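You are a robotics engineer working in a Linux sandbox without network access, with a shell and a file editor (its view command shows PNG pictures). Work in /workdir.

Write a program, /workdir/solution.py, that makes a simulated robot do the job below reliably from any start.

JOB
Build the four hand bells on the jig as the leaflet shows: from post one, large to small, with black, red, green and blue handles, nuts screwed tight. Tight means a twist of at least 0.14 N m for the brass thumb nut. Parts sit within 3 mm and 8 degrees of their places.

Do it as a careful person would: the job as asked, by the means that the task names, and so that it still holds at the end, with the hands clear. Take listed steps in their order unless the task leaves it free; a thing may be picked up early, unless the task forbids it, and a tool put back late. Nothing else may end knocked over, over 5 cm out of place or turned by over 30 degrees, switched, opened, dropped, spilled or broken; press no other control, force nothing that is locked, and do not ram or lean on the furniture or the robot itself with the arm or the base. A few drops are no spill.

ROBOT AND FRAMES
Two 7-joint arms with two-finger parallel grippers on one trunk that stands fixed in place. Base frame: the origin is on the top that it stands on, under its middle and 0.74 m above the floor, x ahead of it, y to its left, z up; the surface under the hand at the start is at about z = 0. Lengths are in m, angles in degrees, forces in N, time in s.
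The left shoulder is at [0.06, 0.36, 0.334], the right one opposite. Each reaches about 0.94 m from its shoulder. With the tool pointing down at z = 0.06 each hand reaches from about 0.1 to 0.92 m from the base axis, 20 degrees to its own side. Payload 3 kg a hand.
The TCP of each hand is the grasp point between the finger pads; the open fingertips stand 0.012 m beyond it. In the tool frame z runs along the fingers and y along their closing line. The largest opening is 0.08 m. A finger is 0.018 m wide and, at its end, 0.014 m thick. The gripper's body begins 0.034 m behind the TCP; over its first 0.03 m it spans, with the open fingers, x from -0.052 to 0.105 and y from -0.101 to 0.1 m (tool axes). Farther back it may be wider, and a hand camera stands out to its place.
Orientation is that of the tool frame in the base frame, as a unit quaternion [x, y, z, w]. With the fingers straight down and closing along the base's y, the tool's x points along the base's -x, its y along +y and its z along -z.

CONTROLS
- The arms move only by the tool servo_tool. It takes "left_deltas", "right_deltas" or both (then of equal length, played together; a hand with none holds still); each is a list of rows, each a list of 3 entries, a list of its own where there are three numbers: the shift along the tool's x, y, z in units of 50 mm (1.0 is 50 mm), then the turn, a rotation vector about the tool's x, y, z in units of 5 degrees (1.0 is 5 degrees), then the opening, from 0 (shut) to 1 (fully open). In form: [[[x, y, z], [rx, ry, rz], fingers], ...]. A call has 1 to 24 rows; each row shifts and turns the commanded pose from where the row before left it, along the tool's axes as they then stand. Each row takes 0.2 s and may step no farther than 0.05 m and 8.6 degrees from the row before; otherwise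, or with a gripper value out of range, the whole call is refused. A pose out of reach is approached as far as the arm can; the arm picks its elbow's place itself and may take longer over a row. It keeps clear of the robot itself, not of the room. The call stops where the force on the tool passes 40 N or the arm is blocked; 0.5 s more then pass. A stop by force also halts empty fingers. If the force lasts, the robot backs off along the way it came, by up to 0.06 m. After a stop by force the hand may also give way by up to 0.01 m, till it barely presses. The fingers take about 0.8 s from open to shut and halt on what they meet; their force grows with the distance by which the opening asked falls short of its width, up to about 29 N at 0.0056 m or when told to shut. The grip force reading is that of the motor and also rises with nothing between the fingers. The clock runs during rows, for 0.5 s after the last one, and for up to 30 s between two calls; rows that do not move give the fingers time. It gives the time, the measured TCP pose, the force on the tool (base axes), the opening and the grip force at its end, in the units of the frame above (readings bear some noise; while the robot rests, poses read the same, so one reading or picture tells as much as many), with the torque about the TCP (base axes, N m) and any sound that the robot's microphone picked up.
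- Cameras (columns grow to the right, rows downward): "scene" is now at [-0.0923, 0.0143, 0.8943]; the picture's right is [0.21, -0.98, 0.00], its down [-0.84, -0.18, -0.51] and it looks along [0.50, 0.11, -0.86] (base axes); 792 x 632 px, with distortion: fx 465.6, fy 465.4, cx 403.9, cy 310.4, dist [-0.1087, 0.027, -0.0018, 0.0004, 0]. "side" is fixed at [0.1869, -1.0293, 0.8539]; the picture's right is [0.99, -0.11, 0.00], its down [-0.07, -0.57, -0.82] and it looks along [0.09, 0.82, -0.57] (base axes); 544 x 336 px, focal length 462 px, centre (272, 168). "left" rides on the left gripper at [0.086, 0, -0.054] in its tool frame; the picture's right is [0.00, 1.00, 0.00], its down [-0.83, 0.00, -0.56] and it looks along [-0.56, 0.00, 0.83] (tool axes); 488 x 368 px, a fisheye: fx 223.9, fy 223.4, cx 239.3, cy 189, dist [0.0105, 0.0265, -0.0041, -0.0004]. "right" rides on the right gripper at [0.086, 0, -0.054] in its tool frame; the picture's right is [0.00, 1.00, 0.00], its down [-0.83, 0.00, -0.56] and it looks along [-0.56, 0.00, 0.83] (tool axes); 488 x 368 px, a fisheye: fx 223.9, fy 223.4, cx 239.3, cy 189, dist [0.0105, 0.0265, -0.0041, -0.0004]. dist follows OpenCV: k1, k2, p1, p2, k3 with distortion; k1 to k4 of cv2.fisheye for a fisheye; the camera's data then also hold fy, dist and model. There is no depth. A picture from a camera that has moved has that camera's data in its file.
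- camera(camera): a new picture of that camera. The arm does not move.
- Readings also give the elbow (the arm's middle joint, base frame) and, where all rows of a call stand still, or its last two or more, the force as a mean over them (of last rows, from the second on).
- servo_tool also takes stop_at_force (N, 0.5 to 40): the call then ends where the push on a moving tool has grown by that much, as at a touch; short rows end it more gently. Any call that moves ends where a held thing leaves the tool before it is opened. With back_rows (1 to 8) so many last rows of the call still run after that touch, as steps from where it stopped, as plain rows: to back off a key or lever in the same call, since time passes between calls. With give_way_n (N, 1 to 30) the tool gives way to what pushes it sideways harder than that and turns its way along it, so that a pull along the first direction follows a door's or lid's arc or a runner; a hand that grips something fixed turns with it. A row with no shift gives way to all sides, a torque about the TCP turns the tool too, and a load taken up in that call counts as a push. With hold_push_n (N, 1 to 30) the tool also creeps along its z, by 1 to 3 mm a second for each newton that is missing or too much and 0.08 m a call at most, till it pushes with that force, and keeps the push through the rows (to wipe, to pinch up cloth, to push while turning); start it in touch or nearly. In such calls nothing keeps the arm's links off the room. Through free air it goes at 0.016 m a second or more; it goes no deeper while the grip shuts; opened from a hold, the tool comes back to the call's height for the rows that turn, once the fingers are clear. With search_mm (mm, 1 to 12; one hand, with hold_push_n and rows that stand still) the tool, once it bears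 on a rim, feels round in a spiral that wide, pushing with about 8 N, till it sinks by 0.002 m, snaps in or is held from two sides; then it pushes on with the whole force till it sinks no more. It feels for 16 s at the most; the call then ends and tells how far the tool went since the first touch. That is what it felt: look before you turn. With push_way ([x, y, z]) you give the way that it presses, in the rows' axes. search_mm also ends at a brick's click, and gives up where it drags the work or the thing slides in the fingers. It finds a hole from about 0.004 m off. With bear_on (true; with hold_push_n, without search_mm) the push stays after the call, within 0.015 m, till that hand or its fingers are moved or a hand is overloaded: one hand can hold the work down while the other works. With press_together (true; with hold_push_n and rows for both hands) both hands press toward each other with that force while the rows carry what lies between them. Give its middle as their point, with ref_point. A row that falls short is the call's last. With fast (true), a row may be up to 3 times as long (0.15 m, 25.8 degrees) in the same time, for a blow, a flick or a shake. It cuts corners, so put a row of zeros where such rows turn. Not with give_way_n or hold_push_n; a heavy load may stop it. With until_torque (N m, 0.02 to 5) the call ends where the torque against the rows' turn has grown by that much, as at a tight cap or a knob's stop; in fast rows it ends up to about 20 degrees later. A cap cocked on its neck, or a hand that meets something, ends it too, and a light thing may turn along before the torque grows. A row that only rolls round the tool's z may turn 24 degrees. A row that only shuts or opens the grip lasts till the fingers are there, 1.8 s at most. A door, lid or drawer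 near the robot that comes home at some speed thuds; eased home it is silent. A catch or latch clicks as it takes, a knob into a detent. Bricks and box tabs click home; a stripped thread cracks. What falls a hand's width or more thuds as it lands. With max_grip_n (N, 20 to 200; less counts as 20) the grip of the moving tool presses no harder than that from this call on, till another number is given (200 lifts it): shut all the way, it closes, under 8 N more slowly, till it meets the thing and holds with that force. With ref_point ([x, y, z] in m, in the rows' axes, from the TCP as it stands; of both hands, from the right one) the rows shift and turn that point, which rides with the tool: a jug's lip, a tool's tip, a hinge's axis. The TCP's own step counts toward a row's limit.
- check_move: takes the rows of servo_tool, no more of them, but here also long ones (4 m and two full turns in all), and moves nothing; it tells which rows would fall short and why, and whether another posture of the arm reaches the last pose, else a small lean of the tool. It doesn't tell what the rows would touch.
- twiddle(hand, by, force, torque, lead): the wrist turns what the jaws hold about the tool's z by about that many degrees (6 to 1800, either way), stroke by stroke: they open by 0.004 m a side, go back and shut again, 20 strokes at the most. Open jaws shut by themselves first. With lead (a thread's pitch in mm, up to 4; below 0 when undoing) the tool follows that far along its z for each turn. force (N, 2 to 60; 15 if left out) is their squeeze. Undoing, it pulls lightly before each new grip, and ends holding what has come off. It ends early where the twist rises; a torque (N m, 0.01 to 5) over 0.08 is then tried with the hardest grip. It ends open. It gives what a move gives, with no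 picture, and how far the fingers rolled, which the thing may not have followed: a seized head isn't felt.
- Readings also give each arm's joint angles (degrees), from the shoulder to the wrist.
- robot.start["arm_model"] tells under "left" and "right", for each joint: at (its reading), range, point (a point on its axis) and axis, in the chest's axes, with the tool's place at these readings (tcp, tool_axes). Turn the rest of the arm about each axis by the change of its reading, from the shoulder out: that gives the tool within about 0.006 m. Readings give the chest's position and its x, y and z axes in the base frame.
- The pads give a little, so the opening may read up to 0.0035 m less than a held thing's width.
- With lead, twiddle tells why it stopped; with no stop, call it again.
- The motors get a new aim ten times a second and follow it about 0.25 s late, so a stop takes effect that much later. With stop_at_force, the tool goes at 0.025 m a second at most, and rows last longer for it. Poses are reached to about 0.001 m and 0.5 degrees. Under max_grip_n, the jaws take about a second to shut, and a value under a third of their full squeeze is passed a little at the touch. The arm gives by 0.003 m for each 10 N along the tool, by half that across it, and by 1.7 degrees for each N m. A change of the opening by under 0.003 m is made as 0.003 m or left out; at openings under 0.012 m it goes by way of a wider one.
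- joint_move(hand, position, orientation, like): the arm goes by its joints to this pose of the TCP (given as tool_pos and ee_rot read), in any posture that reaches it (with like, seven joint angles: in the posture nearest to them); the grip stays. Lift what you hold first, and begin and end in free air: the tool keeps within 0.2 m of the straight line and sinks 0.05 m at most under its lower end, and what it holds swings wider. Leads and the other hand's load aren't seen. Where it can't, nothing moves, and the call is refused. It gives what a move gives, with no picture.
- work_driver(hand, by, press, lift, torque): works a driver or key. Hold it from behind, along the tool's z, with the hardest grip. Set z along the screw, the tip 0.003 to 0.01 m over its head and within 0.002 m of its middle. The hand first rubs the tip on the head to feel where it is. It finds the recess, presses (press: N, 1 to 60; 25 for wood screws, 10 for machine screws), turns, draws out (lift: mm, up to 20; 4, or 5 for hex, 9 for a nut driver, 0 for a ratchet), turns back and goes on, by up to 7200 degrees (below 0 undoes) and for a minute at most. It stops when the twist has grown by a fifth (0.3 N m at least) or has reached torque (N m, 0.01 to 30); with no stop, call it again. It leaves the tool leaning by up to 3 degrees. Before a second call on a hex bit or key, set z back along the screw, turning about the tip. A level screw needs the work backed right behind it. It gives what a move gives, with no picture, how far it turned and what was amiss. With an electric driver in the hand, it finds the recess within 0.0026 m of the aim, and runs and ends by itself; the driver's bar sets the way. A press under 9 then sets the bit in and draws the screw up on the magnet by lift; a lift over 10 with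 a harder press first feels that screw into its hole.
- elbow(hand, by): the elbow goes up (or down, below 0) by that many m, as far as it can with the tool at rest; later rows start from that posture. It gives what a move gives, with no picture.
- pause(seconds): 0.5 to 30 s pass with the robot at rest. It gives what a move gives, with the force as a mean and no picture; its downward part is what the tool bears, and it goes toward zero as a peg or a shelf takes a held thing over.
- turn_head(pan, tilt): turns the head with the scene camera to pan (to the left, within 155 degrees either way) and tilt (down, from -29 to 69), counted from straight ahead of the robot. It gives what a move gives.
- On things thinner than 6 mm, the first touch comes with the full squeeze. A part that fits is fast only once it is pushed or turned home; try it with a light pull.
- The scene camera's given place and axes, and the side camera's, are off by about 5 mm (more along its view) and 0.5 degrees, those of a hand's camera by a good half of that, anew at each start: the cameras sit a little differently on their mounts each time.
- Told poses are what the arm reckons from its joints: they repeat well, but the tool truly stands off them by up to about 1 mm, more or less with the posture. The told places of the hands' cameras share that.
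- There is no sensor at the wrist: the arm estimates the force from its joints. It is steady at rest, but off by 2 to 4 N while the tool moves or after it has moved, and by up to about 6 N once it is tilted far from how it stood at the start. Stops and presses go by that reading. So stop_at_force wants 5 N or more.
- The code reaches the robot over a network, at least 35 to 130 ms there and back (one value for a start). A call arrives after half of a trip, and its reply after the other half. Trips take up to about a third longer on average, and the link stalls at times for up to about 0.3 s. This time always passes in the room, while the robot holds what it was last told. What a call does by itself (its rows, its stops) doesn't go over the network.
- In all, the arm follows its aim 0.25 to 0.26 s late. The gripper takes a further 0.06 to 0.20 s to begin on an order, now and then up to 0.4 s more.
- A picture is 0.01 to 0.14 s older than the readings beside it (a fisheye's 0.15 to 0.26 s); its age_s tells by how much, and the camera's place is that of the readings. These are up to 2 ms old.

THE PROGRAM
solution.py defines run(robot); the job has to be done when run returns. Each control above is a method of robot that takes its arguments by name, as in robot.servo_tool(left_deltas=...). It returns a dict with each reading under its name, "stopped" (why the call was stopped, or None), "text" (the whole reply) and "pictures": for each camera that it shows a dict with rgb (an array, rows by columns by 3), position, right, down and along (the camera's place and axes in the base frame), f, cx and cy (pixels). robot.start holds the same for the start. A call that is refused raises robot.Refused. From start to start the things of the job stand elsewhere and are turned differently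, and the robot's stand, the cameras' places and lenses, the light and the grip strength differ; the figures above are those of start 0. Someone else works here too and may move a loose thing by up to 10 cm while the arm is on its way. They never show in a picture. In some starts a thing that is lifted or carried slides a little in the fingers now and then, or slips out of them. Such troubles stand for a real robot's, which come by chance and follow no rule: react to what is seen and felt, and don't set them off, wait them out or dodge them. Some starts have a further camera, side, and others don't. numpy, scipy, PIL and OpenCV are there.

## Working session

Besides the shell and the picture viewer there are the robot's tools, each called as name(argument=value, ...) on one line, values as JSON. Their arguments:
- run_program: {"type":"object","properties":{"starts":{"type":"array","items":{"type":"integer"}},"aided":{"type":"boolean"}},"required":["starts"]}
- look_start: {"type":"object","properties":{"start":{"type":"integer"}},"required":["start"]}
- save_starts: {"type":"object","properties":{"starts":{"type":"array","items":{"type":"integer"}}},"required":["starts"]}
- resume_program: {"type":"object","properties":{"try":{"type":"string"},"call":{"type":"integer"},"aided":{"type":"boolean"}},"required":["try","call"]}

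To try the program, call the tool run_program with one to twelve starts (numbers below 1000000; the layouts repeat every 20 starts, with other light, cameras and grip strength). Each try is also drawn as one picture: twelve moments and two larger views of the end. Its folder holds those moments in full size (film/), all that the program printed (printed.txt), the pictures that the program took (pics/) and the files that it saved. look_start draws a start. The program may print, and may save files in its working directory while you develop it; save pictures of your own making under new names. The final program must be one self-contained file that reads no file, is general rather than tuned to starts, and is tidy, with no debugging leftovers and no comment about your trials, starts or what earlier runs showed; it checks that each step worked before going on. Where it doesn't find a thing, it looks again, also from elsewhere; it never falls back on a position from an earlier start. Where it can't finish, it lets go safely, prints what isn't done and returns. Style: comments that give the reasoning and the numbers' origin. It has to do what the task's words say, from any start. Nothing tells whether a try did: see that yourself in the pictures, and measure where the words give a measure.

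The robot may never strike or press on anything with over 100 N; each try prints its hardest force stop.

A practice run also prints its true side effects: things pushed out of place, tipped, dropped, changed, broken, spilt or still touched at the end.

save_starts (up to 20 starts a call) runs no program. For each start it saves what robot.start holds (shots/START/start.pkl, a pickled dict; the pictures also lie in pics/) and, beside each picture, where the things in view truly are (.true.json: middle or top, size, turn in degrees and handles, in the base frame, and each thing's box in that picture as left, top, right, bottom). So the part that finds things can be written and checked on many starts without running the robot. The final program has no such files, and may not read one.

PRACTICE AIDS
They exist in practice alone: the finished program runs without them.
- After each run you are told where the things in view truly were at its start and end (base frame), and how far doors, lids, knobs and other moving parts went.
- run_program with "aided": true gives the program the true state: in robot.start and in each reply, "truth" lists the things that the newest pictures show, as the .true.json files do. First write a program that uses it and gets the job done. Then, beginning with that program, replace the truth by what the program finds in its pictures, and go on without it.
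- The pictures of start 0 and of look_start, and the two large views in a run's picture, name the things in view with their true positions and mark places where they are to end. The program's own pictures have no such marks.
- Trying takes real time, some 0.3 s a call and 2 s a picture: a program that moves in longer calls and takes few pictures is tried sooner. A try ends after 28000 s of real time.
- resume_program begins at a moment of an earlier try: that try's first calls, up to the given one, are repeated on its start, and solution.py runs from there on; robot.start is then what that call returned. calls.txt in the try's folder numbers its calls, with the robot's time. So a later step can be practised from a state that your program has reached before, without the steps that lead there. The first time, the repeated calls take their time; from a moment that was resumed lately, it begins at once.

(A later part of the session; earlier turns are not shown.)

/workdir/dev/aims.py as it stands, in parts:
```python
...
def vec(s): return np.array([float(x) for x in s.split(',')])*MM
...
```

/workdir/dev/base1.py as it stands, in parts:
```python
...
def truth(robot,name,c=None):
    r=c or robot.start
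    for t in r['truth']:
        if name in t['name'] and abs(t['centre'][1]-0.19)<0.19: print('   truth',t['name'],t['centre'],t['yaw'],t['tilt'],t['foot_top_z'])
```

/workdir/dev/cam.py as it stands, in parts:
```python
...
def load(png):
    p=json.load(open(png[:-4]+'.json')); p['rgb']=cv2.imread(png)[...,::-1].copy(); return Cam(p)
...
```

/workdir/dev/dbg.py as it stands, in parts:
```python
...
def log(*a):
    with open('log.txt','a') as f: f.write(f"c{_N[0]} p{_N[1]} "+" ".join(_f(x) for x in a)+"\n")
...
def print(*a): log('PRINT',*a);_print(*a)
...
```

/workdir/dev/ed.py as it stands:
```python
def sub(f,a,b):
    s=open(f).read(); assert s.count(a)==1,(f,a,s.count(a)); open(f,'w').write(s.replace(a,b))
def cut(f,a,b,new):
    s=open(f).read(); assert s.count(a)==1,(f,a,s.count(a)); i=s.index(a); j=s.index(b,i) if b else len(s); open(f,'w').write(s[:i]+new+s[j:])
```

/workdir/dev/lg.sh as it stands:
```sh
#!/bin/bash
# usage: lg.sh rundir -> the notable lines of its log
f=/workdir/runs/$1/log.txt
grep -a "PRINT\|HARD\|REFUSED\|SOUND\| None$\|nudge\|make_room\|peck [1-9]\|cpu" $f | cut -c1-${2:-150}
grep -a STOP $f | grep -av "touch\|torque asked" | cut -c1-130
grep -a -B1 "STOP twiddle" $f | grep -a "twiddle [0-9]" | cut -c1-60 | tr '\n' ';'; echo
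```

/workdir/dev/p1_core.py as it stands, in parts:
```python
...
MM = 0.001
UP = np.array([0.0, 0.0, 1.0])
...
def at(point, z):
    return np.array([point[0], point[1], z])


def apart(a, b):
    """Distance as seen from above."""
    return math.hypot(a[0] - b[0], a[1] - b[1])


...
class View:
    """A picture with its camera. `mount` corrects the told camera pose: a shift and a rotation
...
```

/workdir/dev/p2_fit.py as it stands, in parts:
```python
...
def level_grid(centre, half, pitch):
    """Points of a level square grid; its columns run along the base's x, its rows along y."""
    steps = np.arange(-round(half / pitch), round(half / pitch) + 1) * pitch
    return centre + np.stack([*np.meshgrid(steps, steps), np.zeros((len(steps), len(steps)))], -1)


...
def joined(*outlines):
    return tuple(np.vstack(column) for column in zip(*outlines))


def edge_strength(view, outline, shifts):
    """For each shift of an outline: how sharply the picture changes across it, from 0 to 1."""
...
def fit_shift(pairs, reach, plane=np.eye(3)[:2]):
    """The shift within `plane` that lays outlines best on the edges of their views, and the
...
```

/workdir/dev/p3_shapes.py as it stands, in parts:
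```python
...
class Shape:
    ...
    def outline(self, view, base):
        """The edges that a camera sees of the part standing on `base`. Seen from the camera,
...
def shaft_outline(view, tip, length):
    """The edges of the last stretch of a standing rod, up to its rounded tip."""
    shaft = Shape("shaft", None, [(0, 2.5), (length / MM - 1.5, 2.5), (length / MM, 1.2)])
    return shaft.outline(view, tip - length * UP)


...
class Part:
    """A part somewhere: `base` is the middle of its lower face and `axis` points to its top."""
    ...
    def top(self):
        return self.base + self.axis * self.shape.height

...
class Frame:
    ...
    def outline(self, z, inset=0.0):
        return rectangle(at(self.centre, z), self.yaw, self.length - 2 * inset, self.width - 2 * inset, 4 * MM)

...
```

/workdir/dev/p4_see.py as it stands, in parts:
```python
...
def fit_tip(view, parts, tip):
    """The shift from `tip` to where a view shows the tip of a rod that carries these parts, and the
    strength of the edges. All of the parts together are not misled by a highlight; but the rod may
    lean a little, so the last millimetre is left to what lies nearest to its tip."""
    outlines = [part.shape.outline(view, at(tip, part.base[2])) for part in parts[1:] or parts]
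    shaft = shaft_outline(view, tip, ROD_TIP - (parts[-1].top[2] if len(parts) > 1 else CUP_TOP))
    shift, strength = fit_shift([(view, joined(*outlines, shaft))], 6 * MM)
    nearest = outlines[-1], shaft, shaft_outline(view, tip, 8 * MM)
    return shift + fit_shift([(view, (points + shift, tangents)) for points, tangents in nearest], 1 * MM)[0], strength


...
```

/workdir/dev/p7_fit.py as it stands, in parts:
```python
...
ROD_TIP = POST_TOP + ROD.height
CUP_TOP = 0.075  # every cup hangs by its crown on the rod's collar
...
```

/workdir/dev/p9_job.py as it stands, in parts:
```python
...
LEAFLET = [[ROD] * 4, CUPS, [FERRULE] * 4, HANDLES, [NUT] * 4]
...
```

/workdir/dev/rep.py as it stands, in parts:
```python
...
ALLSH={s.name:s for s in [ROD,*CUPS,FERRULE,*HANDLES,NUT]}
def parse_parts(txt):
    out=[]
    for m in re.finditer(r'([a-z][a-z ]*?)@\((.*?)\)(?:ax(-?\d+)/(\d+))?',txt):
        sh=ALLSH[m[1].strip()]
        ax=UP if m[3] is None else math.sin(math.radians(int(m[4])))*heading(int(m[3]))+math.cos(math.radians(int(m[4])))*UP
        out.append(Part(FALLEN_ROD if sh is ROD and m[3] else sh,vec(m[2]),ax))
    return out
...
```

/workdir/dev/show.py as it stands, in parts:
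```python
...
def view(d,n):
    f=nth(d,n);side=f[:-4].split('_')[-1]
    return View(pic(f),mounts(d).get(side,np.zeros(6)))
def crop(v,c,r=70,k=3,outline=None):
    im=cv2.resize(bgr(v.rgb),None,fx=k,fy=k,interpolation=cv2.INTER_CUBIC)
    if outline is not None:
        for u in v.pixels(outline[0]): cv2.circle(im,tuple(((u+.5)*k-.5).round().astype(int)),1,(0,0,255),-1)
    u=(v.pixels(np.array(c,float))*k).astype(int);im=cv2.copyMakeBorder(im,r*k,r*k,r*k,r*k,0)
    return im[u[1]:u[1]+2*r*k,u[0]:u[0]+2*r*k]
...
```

View /workdir/dev/a.png

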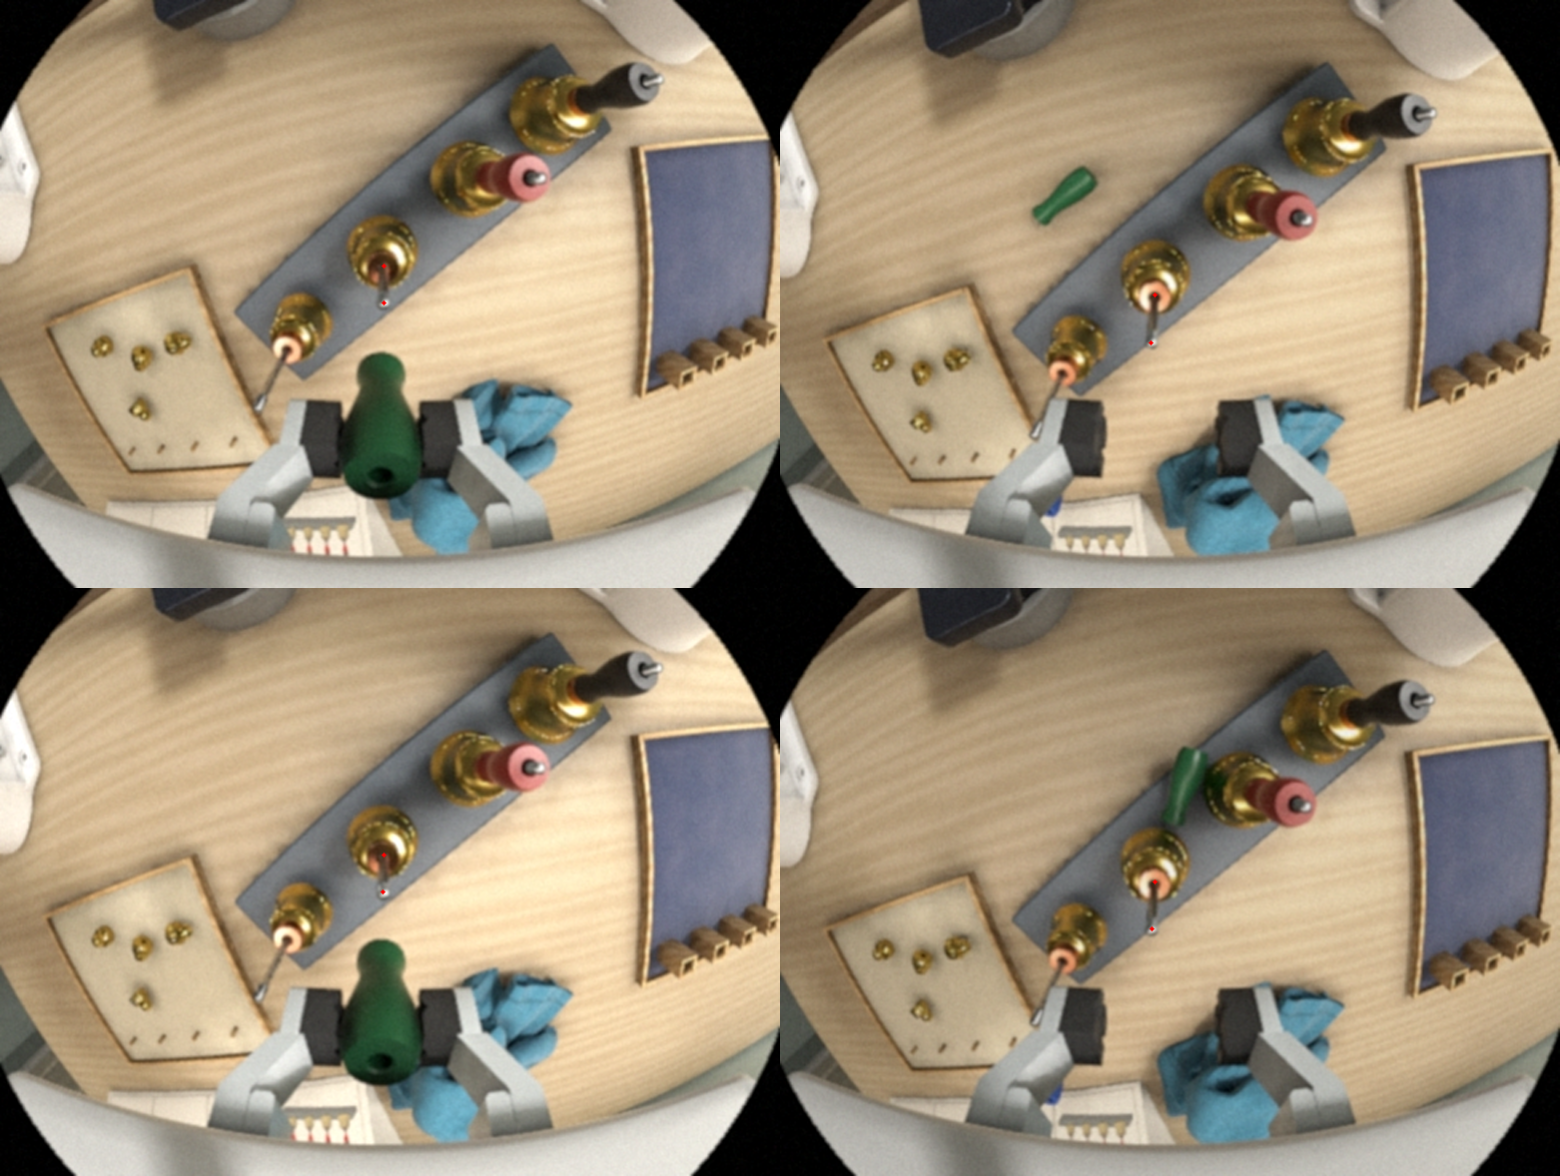

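```bash
cd /workdir/dev; cat p2_fit.py; grep -n "def shaft_outline" -A14 p3_shapes.py p4_see.py; cat > x.py <<'E'
import glob,re,numpy as np
np.set_printoptions(precision=1,suppress=True,linewidth=170)
S=[];D=[]
for f in sorted(glob.glob('/workdir/runs/03[2-9]*/log.txt')):
    shape=None
    for l in open(f,errors='ignore'):
        if m:=re.search(r' gap (.*?)@',l): shape=m[1]
        if m:=re.search(r' aim (\d) \((.*?)\) \((.*?)\) ([\d.]+)',l):
            s=np.array(eval(m[3]));S.append((f.split('/')[3],shape,np.hypot(*s[:2]),float(m[4]),l.split()[1]))
        if m:=re.search(r' down \((.*?)\)',l): D.append((f.split('/')[3],shape,eval(m[1])[2]))
for k in ('rod','cup','ferrule','handle','nut'):
    a=np.array([s[2] for s in S if k in s[1]]);b=np.array([s[3] for s in S if k in s[1]]);d=np.array([s[2] for s in D if k in s[1]])
    print(k,len(a),np.quantile(a,[.5,.9,.97,1]),(np.quantile(b,[0,.05,.5])*100),'down',np.sort(d)[-8:])
print([s for s in S if s[2]>2.8 and 'rod' not in s[1]])
E
python x.py
```

```text
# ------------------------------------------------------------------- fitting outlines to edges

def level_grid(centre, half, pitch):
    """Points of a level square grid; its columns run along the base's x, its rows along y."""
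    steps = np.arange(-round(half / pitch), round(half / pitch) + 1) * pitch
    return centre + np.stack([*np.meshgrid(steps, steps), np.zeros((len(steps), len(steps)))], -1)


def polygon(corners, spacing=1 * MM):
    """An outline (points and their tangents) along a closed polygon."""
    points, tangents = [], []
    for start, end in zip(corners, np.roll(corners, -1, 0)):
        count = max(1, round(np.linalg.norm(end - start) / spacing))
        points.append(start + np.outer((np.arange(count) + 0.5) / count, end - start))
        tangents.append(np.tile(unit(end - start), (count, 1)))
    return np.vstack(points), np.vstack(tangents)


def rectangle(centre, yaw, length, width, spacing=1 * MM):
    corners = [(-1, -1), (1, -1), (1, 1), (-1, 1)]
    return polygon(np.array([centre + (a * length * heading(yaw) + b * width * heading(yaw + 90)) / 2
                             for a, b in corners]), spacing)


def circle(centre, radius, count=48):
    angle = np.linspace(0, 2 * np.pi, count, endpoint=False)
    ring = np.c_[np.cos(angle), np.sin(angle), 0 * angle]
    return centre + radius * ring, np.cross(UP, ring)


def joined(*outlines):
    return tuple(np.vstack(column) for column in zip(*outlines))


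def edge_strength(view, outline, shifts):
    """For each shift of an outline: how sharply the picture changes across it, from 0 to 1."""
    points, tangents = outline
    along = unit(view.pixels(points + 0.1 * MM * tangents) - view.pixels(points))
    moved = points + shifts[:, None]
    slope_x, slope_y = (view.sample(slopes, moved) for slopes in view.slopes)
    across = slope_x * along[:, 1:] - slope_y * along[:, :1]
    # Saturating, so that a highlight's edge counts no more than a plain one.
    return np.tanh(np.linalg.norm(across, axis=2) / 0.3).mean(1)


def fit_shift(pairs, reach, plane=np.eye(3)[:2]):
    """The shift within `plane` that lays outlines best on the edges of their views, and the
    strength of those edges. `pairs` holds (view, outline)."""
    best = np.zeros(3)
    for half, pitch in ((reach, 0.5 * MM), (0.5 * MM, 0.1 * MM)):
        shifts = best + level_grid(np.zeros(3), half, pitch).reshape(-1, 3)[:, :2] @ plane
        strength = np.mean([edge_strength(view, outline, shifts) for view, outline in pairs], 0)
        best = shifts[strength.argmax()]
    return best, strength.max()


# The outline of a dark pad of the open gripper as the hand's camera sees it, in tool axes.
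PAD = np.array([[8.8, 49.0, 9.4], [8.8, 39.6, 9.4], [-8.8, 40.1, 9.4],
                [-8.8, 40.1, -5.8], [-8.8, 48.3, -6.1], [8.8, 48.7, -5.8]]) * MM


def fit_mount(views):
    """Finds the error of a hand camera's told pose from where it sees the two open pads. That
    makes it right at the TCP, where it matters. Also returns how clear the pads' edges were."""
    # The mean of several pictures keeps the pads and washes out what lies behind them.
    picture = dict(views[-1].picture, rgb=np.mean([view.rgb for view in views], 0))
    told = View(picture)
    axes = told.axes.T @ CAMERA_AXES
    outlines = [polygon(told.eye + (PAD * [1, side, 1] - CAMERA_IN_TOOL) @ axes.T) for side in (-1, 1)]
    middles = np.array([points.mean(0) for points, _ in outlines])
    likely_error = np.array([2 * MM, 2 * MM, 5 * MM, 0.004, 0.004, 0.004])  # from the cameras' data
    mount = np.zeros(6)
    for reach in (10 * MM, 2 * MM, 1 * MM):
        view = View(picture, mount)
        shifts, strengths = zip(*(fit_shift([(view, outline)], reach, axes.T[1:]) for outline in outlines))
        seen = view.pixels(middles + shifts)

        def misses(x):
            return np.r_[(View(picture, x * likely_error).pixels(middles) - seen).ravel() / 0.1, x]

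        mount = least_squares(misses, np.zeros(6)).x * likely_error
    return mount, min(strengths)
p3_shapes.py:56:def shaft_outline(view, tip, length):
p3_shapes.py-57-    """The edges of the last stretch of a standing rod, up to its rounded tip."""
p3_shapes.py-58-    shaft = Shape("shaft", None, [(0, 2.5), (length / MM - 1.5, 2.5), (length / MM, 1.2)])
p3_shapes.py-59-    return shaft.outline(view, tip - length * UP)
p3_shapes.py-60-
p3_shapes.py-61-
p3_shapes.py-62-def shank_outline(view, base, yaw):
p3_shapes.py-63-    """The edges that a level view shows of a hanging rod's shank, which ends at `base`, and of its collar."""
p3_shapes.py-64-    corners = sorted((base + SHANK_WIDTH / math.sqrt(2) * heading(yaw + turn) for turn in range(45, 360, 90)),
p3_shapes.py-65-                     key=lambda corner: apart(corner, view.eye))
p3_shapes.py-66-    rim = 10.5 * MM * heading(bearing(base - view.eye) + 90)
p3_shapes.py-67-    collar = base + SHANK_LENGTH * UP + np.array([rim, -rim, 2 * MM * UP - rim, 2 * MM * UP + rim])
p3_shapes.py-68-    uprights = (polygon(np.array([corner, corner + SHANK_LENGTH * UP])) for corner in corners[:3])
p3_shapes.py-69-    ends = (polygon(np.array([corners[0], corner]), 2 * MM) for corner in corners[1:3])
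p3_shapes.py-70-    return joined(polygon(collar), *uprights, *ends)
rod 64 [1.7 2.7 3.1 3.5] [60.4 62.4 74.5] down [0.3 0.3 0.3 0.4 0.4 0.6 0.8 0.8]
cup 64 [0.9 2.  2.4 2.8] [30.8 40.6 59.6] down [0.3 0.3 0.3 0.3 0.4 0.4 0.4 0.6]
ferrule 64 [1.4 2.6 3.2 4. ] [38.6 42.3 56.8] down [32.5 32.6 32.7 32.8 33.  33.5 33.7 33.7]
handle 65 [1.7 2.5 3.8 9.9] [36.1 42.7 53.9] down [52.4 52.4 52.4 52.5 52.6 52.6 52.7 52.8]
nut 63 [1.7 2.7 2.9 2.9] [42.3 44.  48. ] down [0.5 0.5 0.5 0.5 0.6 0.7 0.7 0.8]
[('032_start13', 'nut', np.float64(2.860069929215018), 0.5295, 'p105'), ('032_start7', 'nut', np.float64(2.830194339616981), 0.4694, 'p149'), ('034_start22', 'ferrule', np.float64(3.1304951684997055), 0.5515, 'p60'), ('034_start22', 'ferrule', np.float64(3.2202484376209237), 0.6045, 'p70'), ('034_start22', 'nut', np.float64(2.9427877939124323), 0.4749, 'p101'), ('034_start33', 'ferrule', np.float64(3.1384709652950433), 0.4732, 'p70'), ('035_start23', 'ferrule', np.float64(3.96232255123179), 0.4474, 'p65'), ('035_start23', 'blue handle', np.float64(3.3015148038438356), 0.5373, 'p92'), ('035_start23', 'nut', np.float64(2.80713376952364), 0.4804, 'p135'), ('037_start29', 'ferrule', np.float64(3.3241540277189325), 0.4203, 'p63'), ('037_start30', 'ferrule', np.float64(3.23882694814033), 0.5247, 'p55'), ('037_start30', 'green handle', np.float64(9.859513172565874), 0.4813, 'p98'), ('037_start30', 'green handle', np.float64(9.762171889492624), 0.4636, 'p115'), ('037_start32', 'nut', np.float64(2.9410882339705484), 0.5676, 'p101')]
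```

```bash
cd /workdir/dev; cat >> x.py <<'E'
for k in ('ferrule','handle'):
    print(k,np.sort([s[2] for s in D if k in s[1]]))
E
python x.py | tail -6; sed -n 1,55p p3_shapes.py
```

```text
nut 63 [1.7 2.7 2.9 2.9] [42.3 44.  48. ] down [0.5 0.5 0.5 0.5 0.6 0.7 0.7 0.8]
[('032_start13', 'nut', np.float64(2.860069929215018), 0.5295, 'p105'), ('032_start7', 'nut', np.float64(2.830194339616981), 0.4694, 'p149'), ('034_start22', 'ferrule', np.float64(3.1304951684997055), 0.5515, 'p60'), ('034_start22', 'ferrule', np.float64(3.2202484376209237), 0.6045, 'p70'), ('034_start22', 'nut', np.float64(2.9427877939124323), 0.4749, 'p101'), ('034_start33', 'ferrule', np.float64(3.1384709652950433), 0.4732, 'p70'), ('035_start23', 'ferrule', np.float64(3.96232255123179), 0.4474, 'p65'), ('035_start23', 'blue handle', np.float64(3.3015148038438356), 0.5373, 'p92'), ('035_start23', 'nut', np.float64(2.80713376952364), 0.4804, 'p135'), ('037_start29', 'ferrule', np.float64(3.3241540277189325), 0.4203, 'p63'), ('037_start30', 'ferrule', np.float64(3.23882694814033), 0.5247, 'p55'), ('037_start30', 'green handle', np.float64(9.859513172565874), 0.4813, 'p98'), ('037_start30', 'green handle', np.float64(9.762171889492624), 0.4636, 'p115'), ('037_start32', 'nut', np.float64(2.9410882339705484), 0.5676, 'p101')]
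ferrule [-1.2 -1.  -1.  -0.9 -0.8 -0.8 -0.7 -0.7 -0.7 -0.6 -0.6 -0.6 -0.6 -0.5 -0.5 -0.5 -0.5 -0.5 -0.5 -0.5 -0.4 -0.4 -0.3 -0.3 -0.3 -0.3 -0.3 -0.3 -0.2 -0.2 -0.2 -0.2 -0.1
 -0.1 -0.  -0.  -0.   0.2  0.3  0.4 30.4 30.4 30.4 30.6 30.7 30.8 30.8 30.9 30.9 31.1 31.5 32.1 32.2 32.2 32.3 32.5 32.5 32.6 32.7 32.8 33.  33.5 33.7 33.7]
handle [-0.7 -0.7 -0.7 -0.4 -0.3 -0.2 -0.2 -0.2 -0.2 -0.2 -0.2 -0.2 -0.1 -0.1 -0.1 -0.1 -0.1  0.   0.   0.1  0.1  0.1  0.1  0.1  0.1  0.1  0.2  0.3  0.3  0.3  0.4  0.5  0.5
  0.5  0.8  1.   1.1  5.3 51.7 51.8 52.  52.  52.  52.1 52.2 52.2 52.2 52.3 52.3 52.3 52.3 52.3 52.3 52.3 52.4 52.4 52.4 52.4 52.4 52.4 52.5 52.6 52.6 52.7 52.8]
# ---------------------------------------------------------------------------------- the parts

class Shape:
    """A turned part. `profile` lists (height, radius) in mm; `rings` the circles on it that show
    from above, such as its bore."""

    def __init__(self, name, colour, profile, rings=()):
        self.name, self.colour = name, colour
        self.profile = np.array(profile, float) * MM
        self.rings = np.array(rings, float).reshape(-1, 2) * MM
        self.height, self.radius = self.profile.max(0)
        # On its side, its axis dips by the angle (radians) that brings its weight lowest.
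        from_weight = self.profile - [0.35 * self.height, 0]
        self.dip = min(np.radians(np.arange(-20, 20, 0.25)),
                       key=lambda dip: (from_weight @ [math.sin(dip), math.cos(dip)]).max())

    def radius_at(self, height):
        return np.interp(height, *self.profile.T)

    def outline(self, view, base):
        """The edges that a camera sees of the part standing on `base`. Seen from the camera,
        level circles stay circles on a level plane, so the silhouette is the rim of their union."""
        heights = np.union1d(self.profile[:, 0], np.arange(0, self.height, 1.5 * MM))
        radii = self.radius_at(heights)
        points, tangents = joined(*(circle(base + h * UP, r, 60) for h, r in zip(heights, radii)))
        drop = view.eye[2] - base[2] - heights
        flat = (points - view.eye)[:, :2] / (view.eye[2] - points[:, 2:])
        centres = (base - view.eye)[:2] / drop[:, None]
        depth = (radii / drop - np.linalg.norm(flat[:, None] - centres, axis=2)).max(1) * drop.mean()
        rim = np.flatnonzero(depth < 0.02 * MM)
        # Keep one point for each millimetre of the rim.
        rim = rim[np.unique((flat[rim] * drop.mean() / MM).round(), axis=0, return_index=True)[1]]
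        return joined((points[rim], tangents[rim]), *(circle(base + h * UP, r, 40) for h, r in self.rings))


def cup_shape(name, height, mouth, waist):
    """A cup from its height and its radii at the mouth and at the waist, in mm."""
    skirt = [(0, mouth), (2, mouth - 0.5), (0.18 * height, 0.45 * waist + 0.55 * mouth), (0.4 * height, waist + 0.5)]
    dome = [(0.86 * height, waist), (0.92 * height, 0.8 * waist), (0.97 * height, 0.5 * waist), (height, 2.6)]
    return Shape(name, "brass", skirt + dome, [(height, 2.6)])


CUPS = [cup_shape(f"{size} cup", 49 - 4 * i, 29.25 - 2.65 * i, 19.8 - 1.0 * i)
        for i, size in enumerate(("largest", "large", "small", "smallest"))]
FERRULE = Shape("ferrule", "copper", [(0, 8.9), (10, 8.9)], [(10, 8.9), (10, 3)])
HANDLE_PROFILE = [(0, 8.7), (3, 8.7), (12, 6.8), (20, 7.5), (30, 9.6), (40, 10.3), (47, 10), (52, 9)]
HANDLES = [Shape(f"{colour} handle", colour, HANDLE_PROFILE, [(52, 3)]) for colour in ("black", "red", "green", "blue")]
NUT = Shape("nut", "brass", [(0, 10.4), (11, 10.4), (11.1, 5), (14, 6.3), (17, 7), (20, 6.3), (22.5, 4.3), (25, 1)])
# The rod from its collar up; its square shank and its clapper hang 35 mm under the collar.
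ROD = Shape("rod", "steel", [(0, 10.5), (2, 10.5), (2.1, 2.5), (75.5, 2.5), (77, 1.2)], [(2, 10.5)])
SHANK_WIDTH, SHANK_LENGTH, ROD_HANG = 0.012, 0.013, 0.035
# A rod that has fallen shows its shank as well.
FALLEN_ROD = Shape("rod", "steel", [(0, 7), (12.9, 7), *(ROD.profile + [SHANK_LENGTH, 0]) / MM])
```

```bash
cd /workdir/dev; cat > t4.py <<'E'
from rep import *
import pickle
out=[]
for d in ('037_start29','037_start30','037_start31','037_start32'):
    L=open(f'/workdir/runs/{d}/log.txt').read().split('\n')
    bells=[[] for _ in range(4)];idx=None
    for l in L:
        if m:=re.match(r'c\d+ p(\d+) aim (\d) \((.*?)\) \((.*?)\) ([\d.]+)',l):
            idx=int(m[2]);exp=vec(m[3])
            if bells[idx]:
                v=view(d,int(m[1]));out.append((d,int(m[1]),v.picture,v.mount,[(p.shape.name,p.base) for p in bells[idx]],exp,vec(m[4]),float(m[5])))
        if (m:=re.match(r'c\d+ p\d+ recognise (.*)',l)) and idx is not None:
            p=parse_parts(m[1])[1]
            if apart(p.base,exp)<0.012 and p.base[2]>0.02 and len(bells[idx])<5 and p.shape is LEAFLET[len(bells[idx])][idx] and not l.endswith('0.0000'): bells[idx].append(p)
pickle.dump(out,open('aimset.pkl','wb'));print(len(out))
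E
python t4.py | tail -1; cat > x.py <<'E'
from rep import *
A=pickle.load(open('aimset.pkl','rb'))
ims=[]
for d,n,pic_,mount,parts,exp,shift,st in A:
    if not(d.endswith('30') and n in(98,115)) and len(ims)>=0 and not (len(parts)==3 and d.endswith('29')): continue
    v=View(pic_,mount);parts=[Part(ALLSH[a],b,UP) for a,b in parts]
    outl=[p.shape.outline(v,at(exp,p.base[2])) for p in parts[1:] or parts]
    shaft=shaft_outline(v,exp,ROD_TIP-(parts[-1].top[2] if len(parts)>1 else CUP_TOP))
    G=level_grid(np.zeros(3),8*MM,0.5*MM);row=[]
    for o in (*outl,shaft,shaft_outline(v,exp,8*MM),joined(*outl,shaft)):
        s=edge_strength(v,o,G.reshape(-1,3)).reshape(G.shape[:2])
        im=cv2.applyColorMap(cv2.resize(np.clip((s-0.1)/0.55*255,0,255).astype(np.uint8),(165,165),interpolation=0),cv2.COLORMAP_JET);row.append(im)
    c=cv2.resize(crop(v,at(exp,0.075),45,4,joined(*outl,shaft)),(165,165));row.append(c)
    ims.append(np.hstack(row));print(d,n,shift*1e3,st,[len(o[0]) for o in (*outl,shaft)])
cv2.imwrite('a.png',np.vstack(ims))
E
python x.py
```

```text
64
037_start29 81 [1.4 0.1 0. ] 0.509 [112, 142, 88]
037_start29 86 [0.  2.2 0. ] 0.4526 [106, 141, 68]
037_start29 91 [ 1.  -1.1  0. ] 0.5245 [110, 146, 89]
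037_start29 96 [-0.7  0.4  0. ] 0.5462 [110, 144, 84]
037_start30 98 [-7.5  6.4  0. ] 0.4813 [106, 139, 63]
037_start30 115 [-7.1  6.7  0. ] 0.4636 [106, 141, 59]
```

View /workdir/dev/a.png

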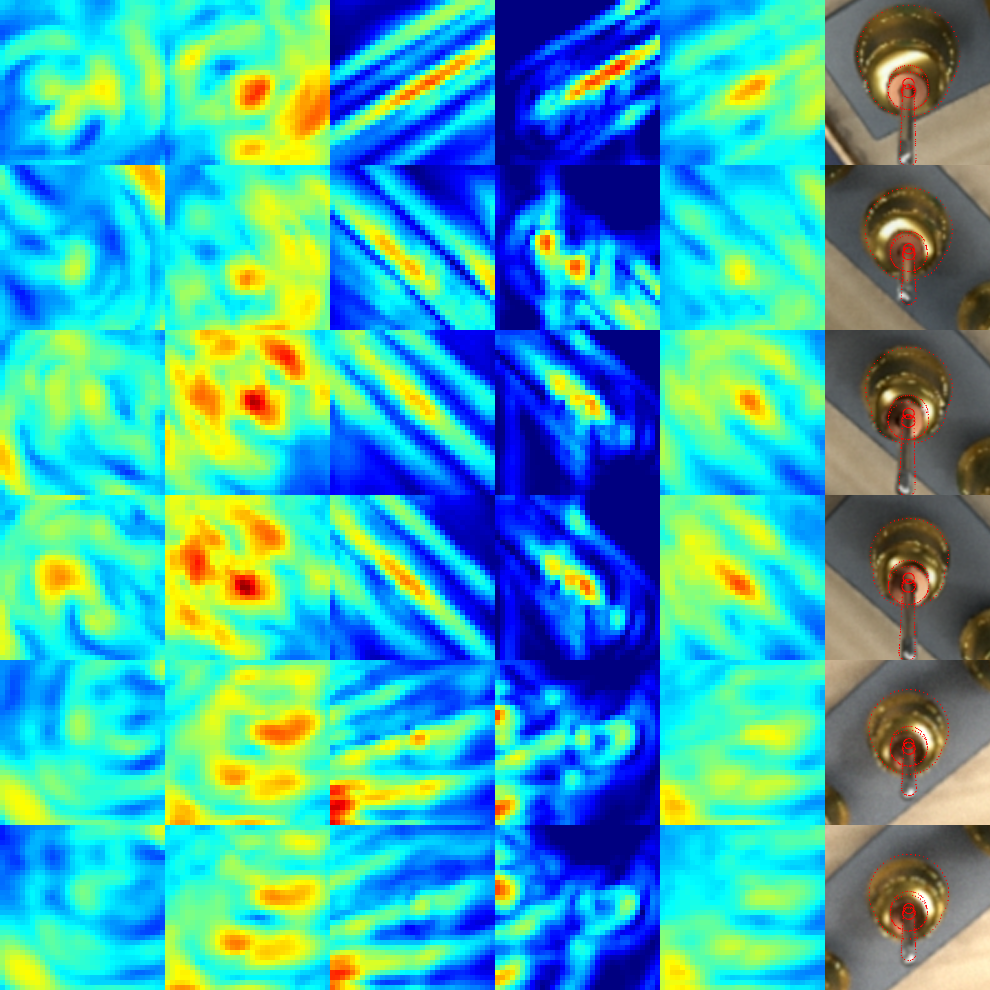

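```bash
cd /workdir/dev; cat > e1.py <<'E'
from ed import *
cut('p2_fit.py','def fit_shift(','''

# The outline of a dark pad''','''def fit_shift(pairs, reach, plane=np.eye(3)[:2], doubt=0.0):
    """The shift within `plane` that lays outlines best on the edges of their views, and the
    strength of those edges. `pairs` holds (view, outline). A shift by all of `reach` has to find
    edges that are stronger by `doubt`."""
    best = np.zeros(3)
    for half, pitch in ((reach, 0.5 * MM), (0.5 * MM, 0.1 * MM)):
        shifts = best + level_grid(np.zeros(3), half, pitch).reshape(-1, 3)[:, :2] @ plane
        strength = np.mean([edge_strength(view, outline, shifts) for view, outline in pairs], 0)
        choice = np.argmax(strength - doubt * ((shifts / reach) ** 2).sum(1))
        best = shifts[choice]
    return best, strength[choice]
''')
E
python e1.py; cat > x.py <<'E'
from rep import *
A=pickle.load(open('aimset.pkl','rb'))
T={}
for d in {a[0] for a in A}:
    T[d]={n:t for n,t in map(json.loads,open(f'/workdir/runs/{d}/truth.jsonl'))}
R=[]
for d,n,pic_,mount,parts,exp,shift,st in A:
    v=View(pic_,mount);parts=[Part(ALLSH[a],b,UP) for a,b in parts]
    rods=[np.array(t['middle']) for t in T[d][n] if 'rod' in t['name']]
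    r=min(rods,key=lambda r:apart(r,exp))
    outl=[p.shape.outline(v,at(exp,p.base[2])) for p in parts[1:] or parts]
    shaft=shaft_outline(v,exp,ROD_TIP-(parts[-1].top[2] if len(parts)>1 else CUP_TOP))
    row=[apart(exp,r),apart(exp+shift,r)]
    for doubt in (0.04,0.08,0.16):
        s,g=fit_shift([(v,joined(*outl,shaft))],5*MM,doubt=doubt)
        s=s+fit_shift([(v,(p+s,t)) for p,t in (outl[-1],shaft,shaft_outline(v,exp,8*MM))],1*MM)[0]
        row+=[apart(exp+s,r),apart(s,shift)]
    R.append([len(parts),*np.array(row)*1e3,g])
R=np.array(R)
print(T[d][n][0])
for k in (1,2,3,4): print(k,'mean',R[R[:,0]==k].mean(0)[1:],'\n  max',R[R[:,0]==k].max(0)[1:])
print(R[R[:,6]>0.5], R[:,-1].min())
E
python x.py; grep -a "peck" /workdir/runs/037*/log.txt | grep -av "peck 0 0 0" | wc -l
```

```text
5Traceback (most recent call last):
  File "/workdir/dev/x.py", line 9, in <module>
    rods=[np.array(t['middle']) for t in T[d][n] if 'rod' in t['name']]
                   ~^^^^^^^^^^
KeyError: 'middle'
```

```bash
cd /workdir/dev; sed -n 20p /workdir/runs/037_start30/truth.jsonl | cut -c1-900
```

```text
[20, [{"name": "hand bell jig", "centre": [0.225, 0.089, 0.035], "size": [0.33, 0.084, 0.07], "yaw": -64.0, "tilt": 0, "foot_top_z": [0.0, 0.07]}, {"name": "clapper rod", "centre": [0.43, 0.47, 0.078], "size": [0.021, 0.021, 0.09], "yaw": -90.0, "tilt": 0, "foot_top_z": [0.033, 0.123]}, {"name": "bell cup", "centre": [0.343, 0.373, 0.031], "size": [0.058, 0.06, 0.049], "yaw": -163.0, "tilt": 0, "foot_top_z": [0.006, 0.055]}, {"name": "copper ferrule", "centre": [0.312, -0.127, 0.011], "size": [0.018, 0.018, 0.01], "yaw": 39.0, "tilt": 0, "foot_top_z": [0.006, 0.016]}, {"name": "black bell handle", "centre": [0.235, -0.202, 0.032], "size": [0.02, 0.02, 0.052], "yaw": -95.0, "tilt":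 0, "foot_top_z": [0.006, 0.058]}, {"name": "clapper rod", "centre": [0.43, 0.42, 0.078], "size": [0.021, 0.021, 0.09], "yaw": -90.0, "tilt": 0, "foot_top_z": [0.033, 0.123]}, {"name": "bell cup", "centre": [0.2
```

```bash
cd /workdir/dev; sed -i "s/t\['middle'\]/t['centre']/; s/^print(T\[d\].*//" x.py; python x.py
```

```text
1 mean [1.14 1.3  1.31 0.04 1.31 0.04 1.31 0.04 0.6 ] 
  max [2.55 2.44 2.47 0.14 2.47 0.14 2.47 0.14 0.77]
2 mean [1.38 1.28 1.28 0.04 1.19 0.16 1.13 0.25 0.55] 
  max [2.55 2.85 2.85 0.1  2.12 2.02 2.12 2.12 0.65]
3 mean [1.26 2.2  1.17 1.43 1.06 1.32 1.06 1.32 0.52] 
  max [ 2.55 10.37  2.66 12.76  1.88 10.98  1.88 10.98  0.65]
4 mean [1.34 0.86 0.85 0.04 0.85 0.04 0.85 0.04 0.48] 
  max [2.55 1.8  1.8  0.32 1.8  0.32 1.8  0.32 0.57]
[[ 2.    1.87  2.85  2.85  0.    1.39  2.02  1.34  2.12  0.39]
 [ 3.    0.54 10.37  0.42 10.79  0.42 10.79  0.42 10.79  0.44]
 [ 3.    0.54 10.26  2.66 12.76  0.72 10.98  0.72 10.98  0.4 ]] 0.39491230751689393
```

```bash
cd /workdir/dev; cat > e1.py <<'E'
from ed import *
sub('p4_see.py','''    strength of the edges. All of the parts together are not misled by a highlight; but the rod may
    lean a little, so the last millimetre is left to what lies nearest to its tip."""''','''    strength of the edges. All of the parts together are not misled by a highlight; but the rod may
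    lean a little, so the last millimetre is left to what lies nearest to its tip. Two sightings of
    a rod differ by a few millimetres at most, so edges farther off are likely to be mirror images."""''')
sub('p4_see.py','''joined(*outlines, shaft))], 6 * MM)''','''joined(*outlines, shaft))], 5 * MM, doubt=0.1)''')
E
python e1.py; cat mc.py lay.py; ./lg.sh 037_start29; ./lg.sh 037_start31; ./lg.sh 037_start32
```

```text
from rep import *
import time,sys
exec(open('dbg.py').read().split('_N=')[0])
def fits(b,p,blocks):
    s=p.hoops().reshape(-1,3);return clearance(s,blocks)>0 and b.is_open(p.middle) and abs(p.middle[1]-0.17)<0.6 and p.middle[0]>-0.05
def sample(b,shape,rng,roll):
    home=b.trays[tray_of(shape)].centre;blocks=b.blocks();blocks=blocks[~((blocks[:,4]>0.1)&(blocks[:,5]>0.03)&(blocks[:,7]==PLATE_TOP))] if 0 else blocks
    while True:
        c=home+at(rng.normal(0,0.09,2),0);yaw=rng.uniform(0,360)
        p=lying(shape,c,b.floor_under(c),yaw)
        if fits(b,p,blocks): break
    if rng.random()<roll:
        w=heading(yaw+90)*0.002
        for _ in range(80):
            q=p.moved(w)
            if not fits(b,q,blocks) or b.floor_under(q.middle)!=b.floor_under(p.middle): break
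            p=q
    return p
if __name__=='__main__':
    rng=np.random.default_rng(1);name=sys.argv[1];shape=ALLSH[name] if name!='rod' else FALLEN_ROD
    out={}
    for d,calls in (('029_start14',(217,1082)),('029_start7',(190,470)),('029_start13',(200,520))):
        b=replay(d,calls[0 if tray_of(shape)=='felt' else 1])
        for k in b.loose: b.loose[k]=[p for p in b.loose[k] if p.shape is not shape]
        for i in range(int(sys.argv[2])):
            p=sample(b,shape,rng,0.6);g=b.grip_on(p,0)
            if g: r='rights' if g.rights else 'flat'
            else:
                near=[o for ps in b.loose.values() for o in ps if o.upright and o.shape in CUPS+HANDLES and apart(o.middle,p.middle)<0.16]
                r='room' if near and b.grip_on(p,0,near) else 'none'
                print(d[-2:],r,_f(p))
            out[r]=out.get(r,0)+1
    print(name,out)
from lib import *
def truth(s):
    T=[]
    for f in glob.glob(f'/workdir/shots/{s}/pics/*.true.json'):
        t=json.load(open(f));t=t if isinstance(t,list) else t.get('things',t)
        T+=[x for x in t if all(x['centre']!=y['centre'] for y in T)]
    return T
class FakeArm:
    def __init__(s,side): s.side=side;s.parked=False
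def bench(s):
    T=truth(s);b=Builder.__new__(Builder)
    b.arms={k:FakeArm(k) for k in SHOULDER};b.failed_grips=[];b.failed_parts=[];b.bells=[[] for _ in range(4)];b.loose={c:[] for c in (*TRAYS,'astray')};b.held=None
    j=[t for t in T if 'jig' in t['name']][0];b.jig=Frame(at(j['centre'],0),j['yaw'],*JIG_SIZE)
    R=[t for t in T if 'rod' in t['name']];yaw=R[0]['yaw']+90
    c=np.mean([r['centre'] for r in R],0)
    b.trays={'felt':Frame(at(c-0.095*heading(yaw),0),yaw,*CUP_TRAY_SIZE),'card':Frame(np.array([.325,-.122,0]),0,*SMALL_TRAY_SIZE)}
    g=level_grid(np.array([.6,0,0]),.4,.02).reshape(-1,3)
    b.clutter=np.array([[x,y,min(.23,1.25*(x-.48))] for x,y,_ in g if .5<=x<.7 and -.35<y<.05]+[[x,y,min(.23,1.25*(x-.40))] for x,y,_ in g if np.hypot(x-.51,y-.19)<.09])
    for t in T:
        if 'cup' in t['name']:
            b.loose['felt'].append(Part(CUPS[round((0.049-t['size'][2])/.004)],at(t['centre'],t['foot_top_z'][0]),UP))
    return b,T
c355 p59 PRINT Setback: the hand met something on its way down to the ferrule
c384 p63 peck 1.4000 0 0 (-0.9,1.9,0.3) 0.0178
c637 p101 peck 1.4000 0 0 (1.3,0.1,-5.4) 0.0200
c885 p131 PRINT All four bells are built and their nuts are tight.
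c885 p131 cpu 158.8215
c649 p103 twiddle 0 1800.0000 (296.0,307.0,150.3) [-0.03, -0;c690 p109 twiddle 1 1800.0000 (295.2,228.6,149.8) [-0.14, -0;c784 p120 twiddle 2 1800.0000 (296.2,151.0,149.4) [0.02, 0.0;c876 p131 twiddle 3 1800.0000 (295.6,72.8,149.6) [0.02, -0.0;
c381 p63 chosen ferrule@(407.4,9.1,0.0) None
c411 p68 chosen ferrule@(407.0,9.2,0.0) None
c411 p68 nudge ferrule@(407.0,9.2,0.0) (-10.4,38.6,0.0) True <r (404.0,14.4,22.0) y30 p0 o0 m37>
c416 p68 nudged (-10.1,38.8,0.2) [-1.2, -0.2, 4.8]
c679 p109 peck 1.4000 0 0 (1.4,-1.0,-5.4) 0.0194
c793 p122 PRINT All four bells are built and their nuts are tight.
c793 p122 cpu 142.9979
c604 p99 twiddle 0 1800.0000 (294.7,307.3,149.1) [-0.19, 0.0;c646 p105 twiddle 1 1800.0000 (294.9,230.1,149.1) [-0.28, -0;c691 p111 twiddle 2 1800.0000 (294.9,150.7,149.1) [-0.3, -0.;c784 p122 twiddle 3 1800.0000 (294.1,72.7,150.2) [-0.14, -0.;
c414 p65 peck 1.4000 0 0 (1.3,-1.6,-7.9) 0.0186
c435 p68 chosen ferrule@(420.7,-149.9,6.0) None
c435 p68 make_room green handle@(349.0,-170.5,6.0) <r (349.0,-170.5,46.0) y330 p0 o12 m111>
c740 p111 SOUND ['heard: thud']
c740 p111 PRINT Setback: the right arm was stopped: stopped (right hand): the held thing left the tool; the commanded pose is now the measured one
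c867 p130 PRINT Setback: the right arm was stopped: stopped in row 4 (right hand): the held thing left the tool; the commanded pose is now the measure
c1067 p155 PRINT All four bells are built and their nuts are tight.
c1067 p155 cpu 259.5654
c740 p111 STOP joint_move stopped (right hand): the held thing left the tool; the commanded pose
c867 p130 STOP servo_tool stopped in row 4 (right hand): the held thing left the tool; the comma
c667 p103 twiddle 0 1800.0000 (295.7,307.3,149.6) [-0.06, 0.;c812 p122 twiddle 1 1800.0000 (294.6,229.1,150.0) [-0.13, -0;c1007 p146 twiddle 2 1800.0000 (294.6,151.3,150.8) [-0.01, -;c1058 p155 twiddle 3 1800.0000 (294.6,72.4,148.0) [-0.17, 0.;
```

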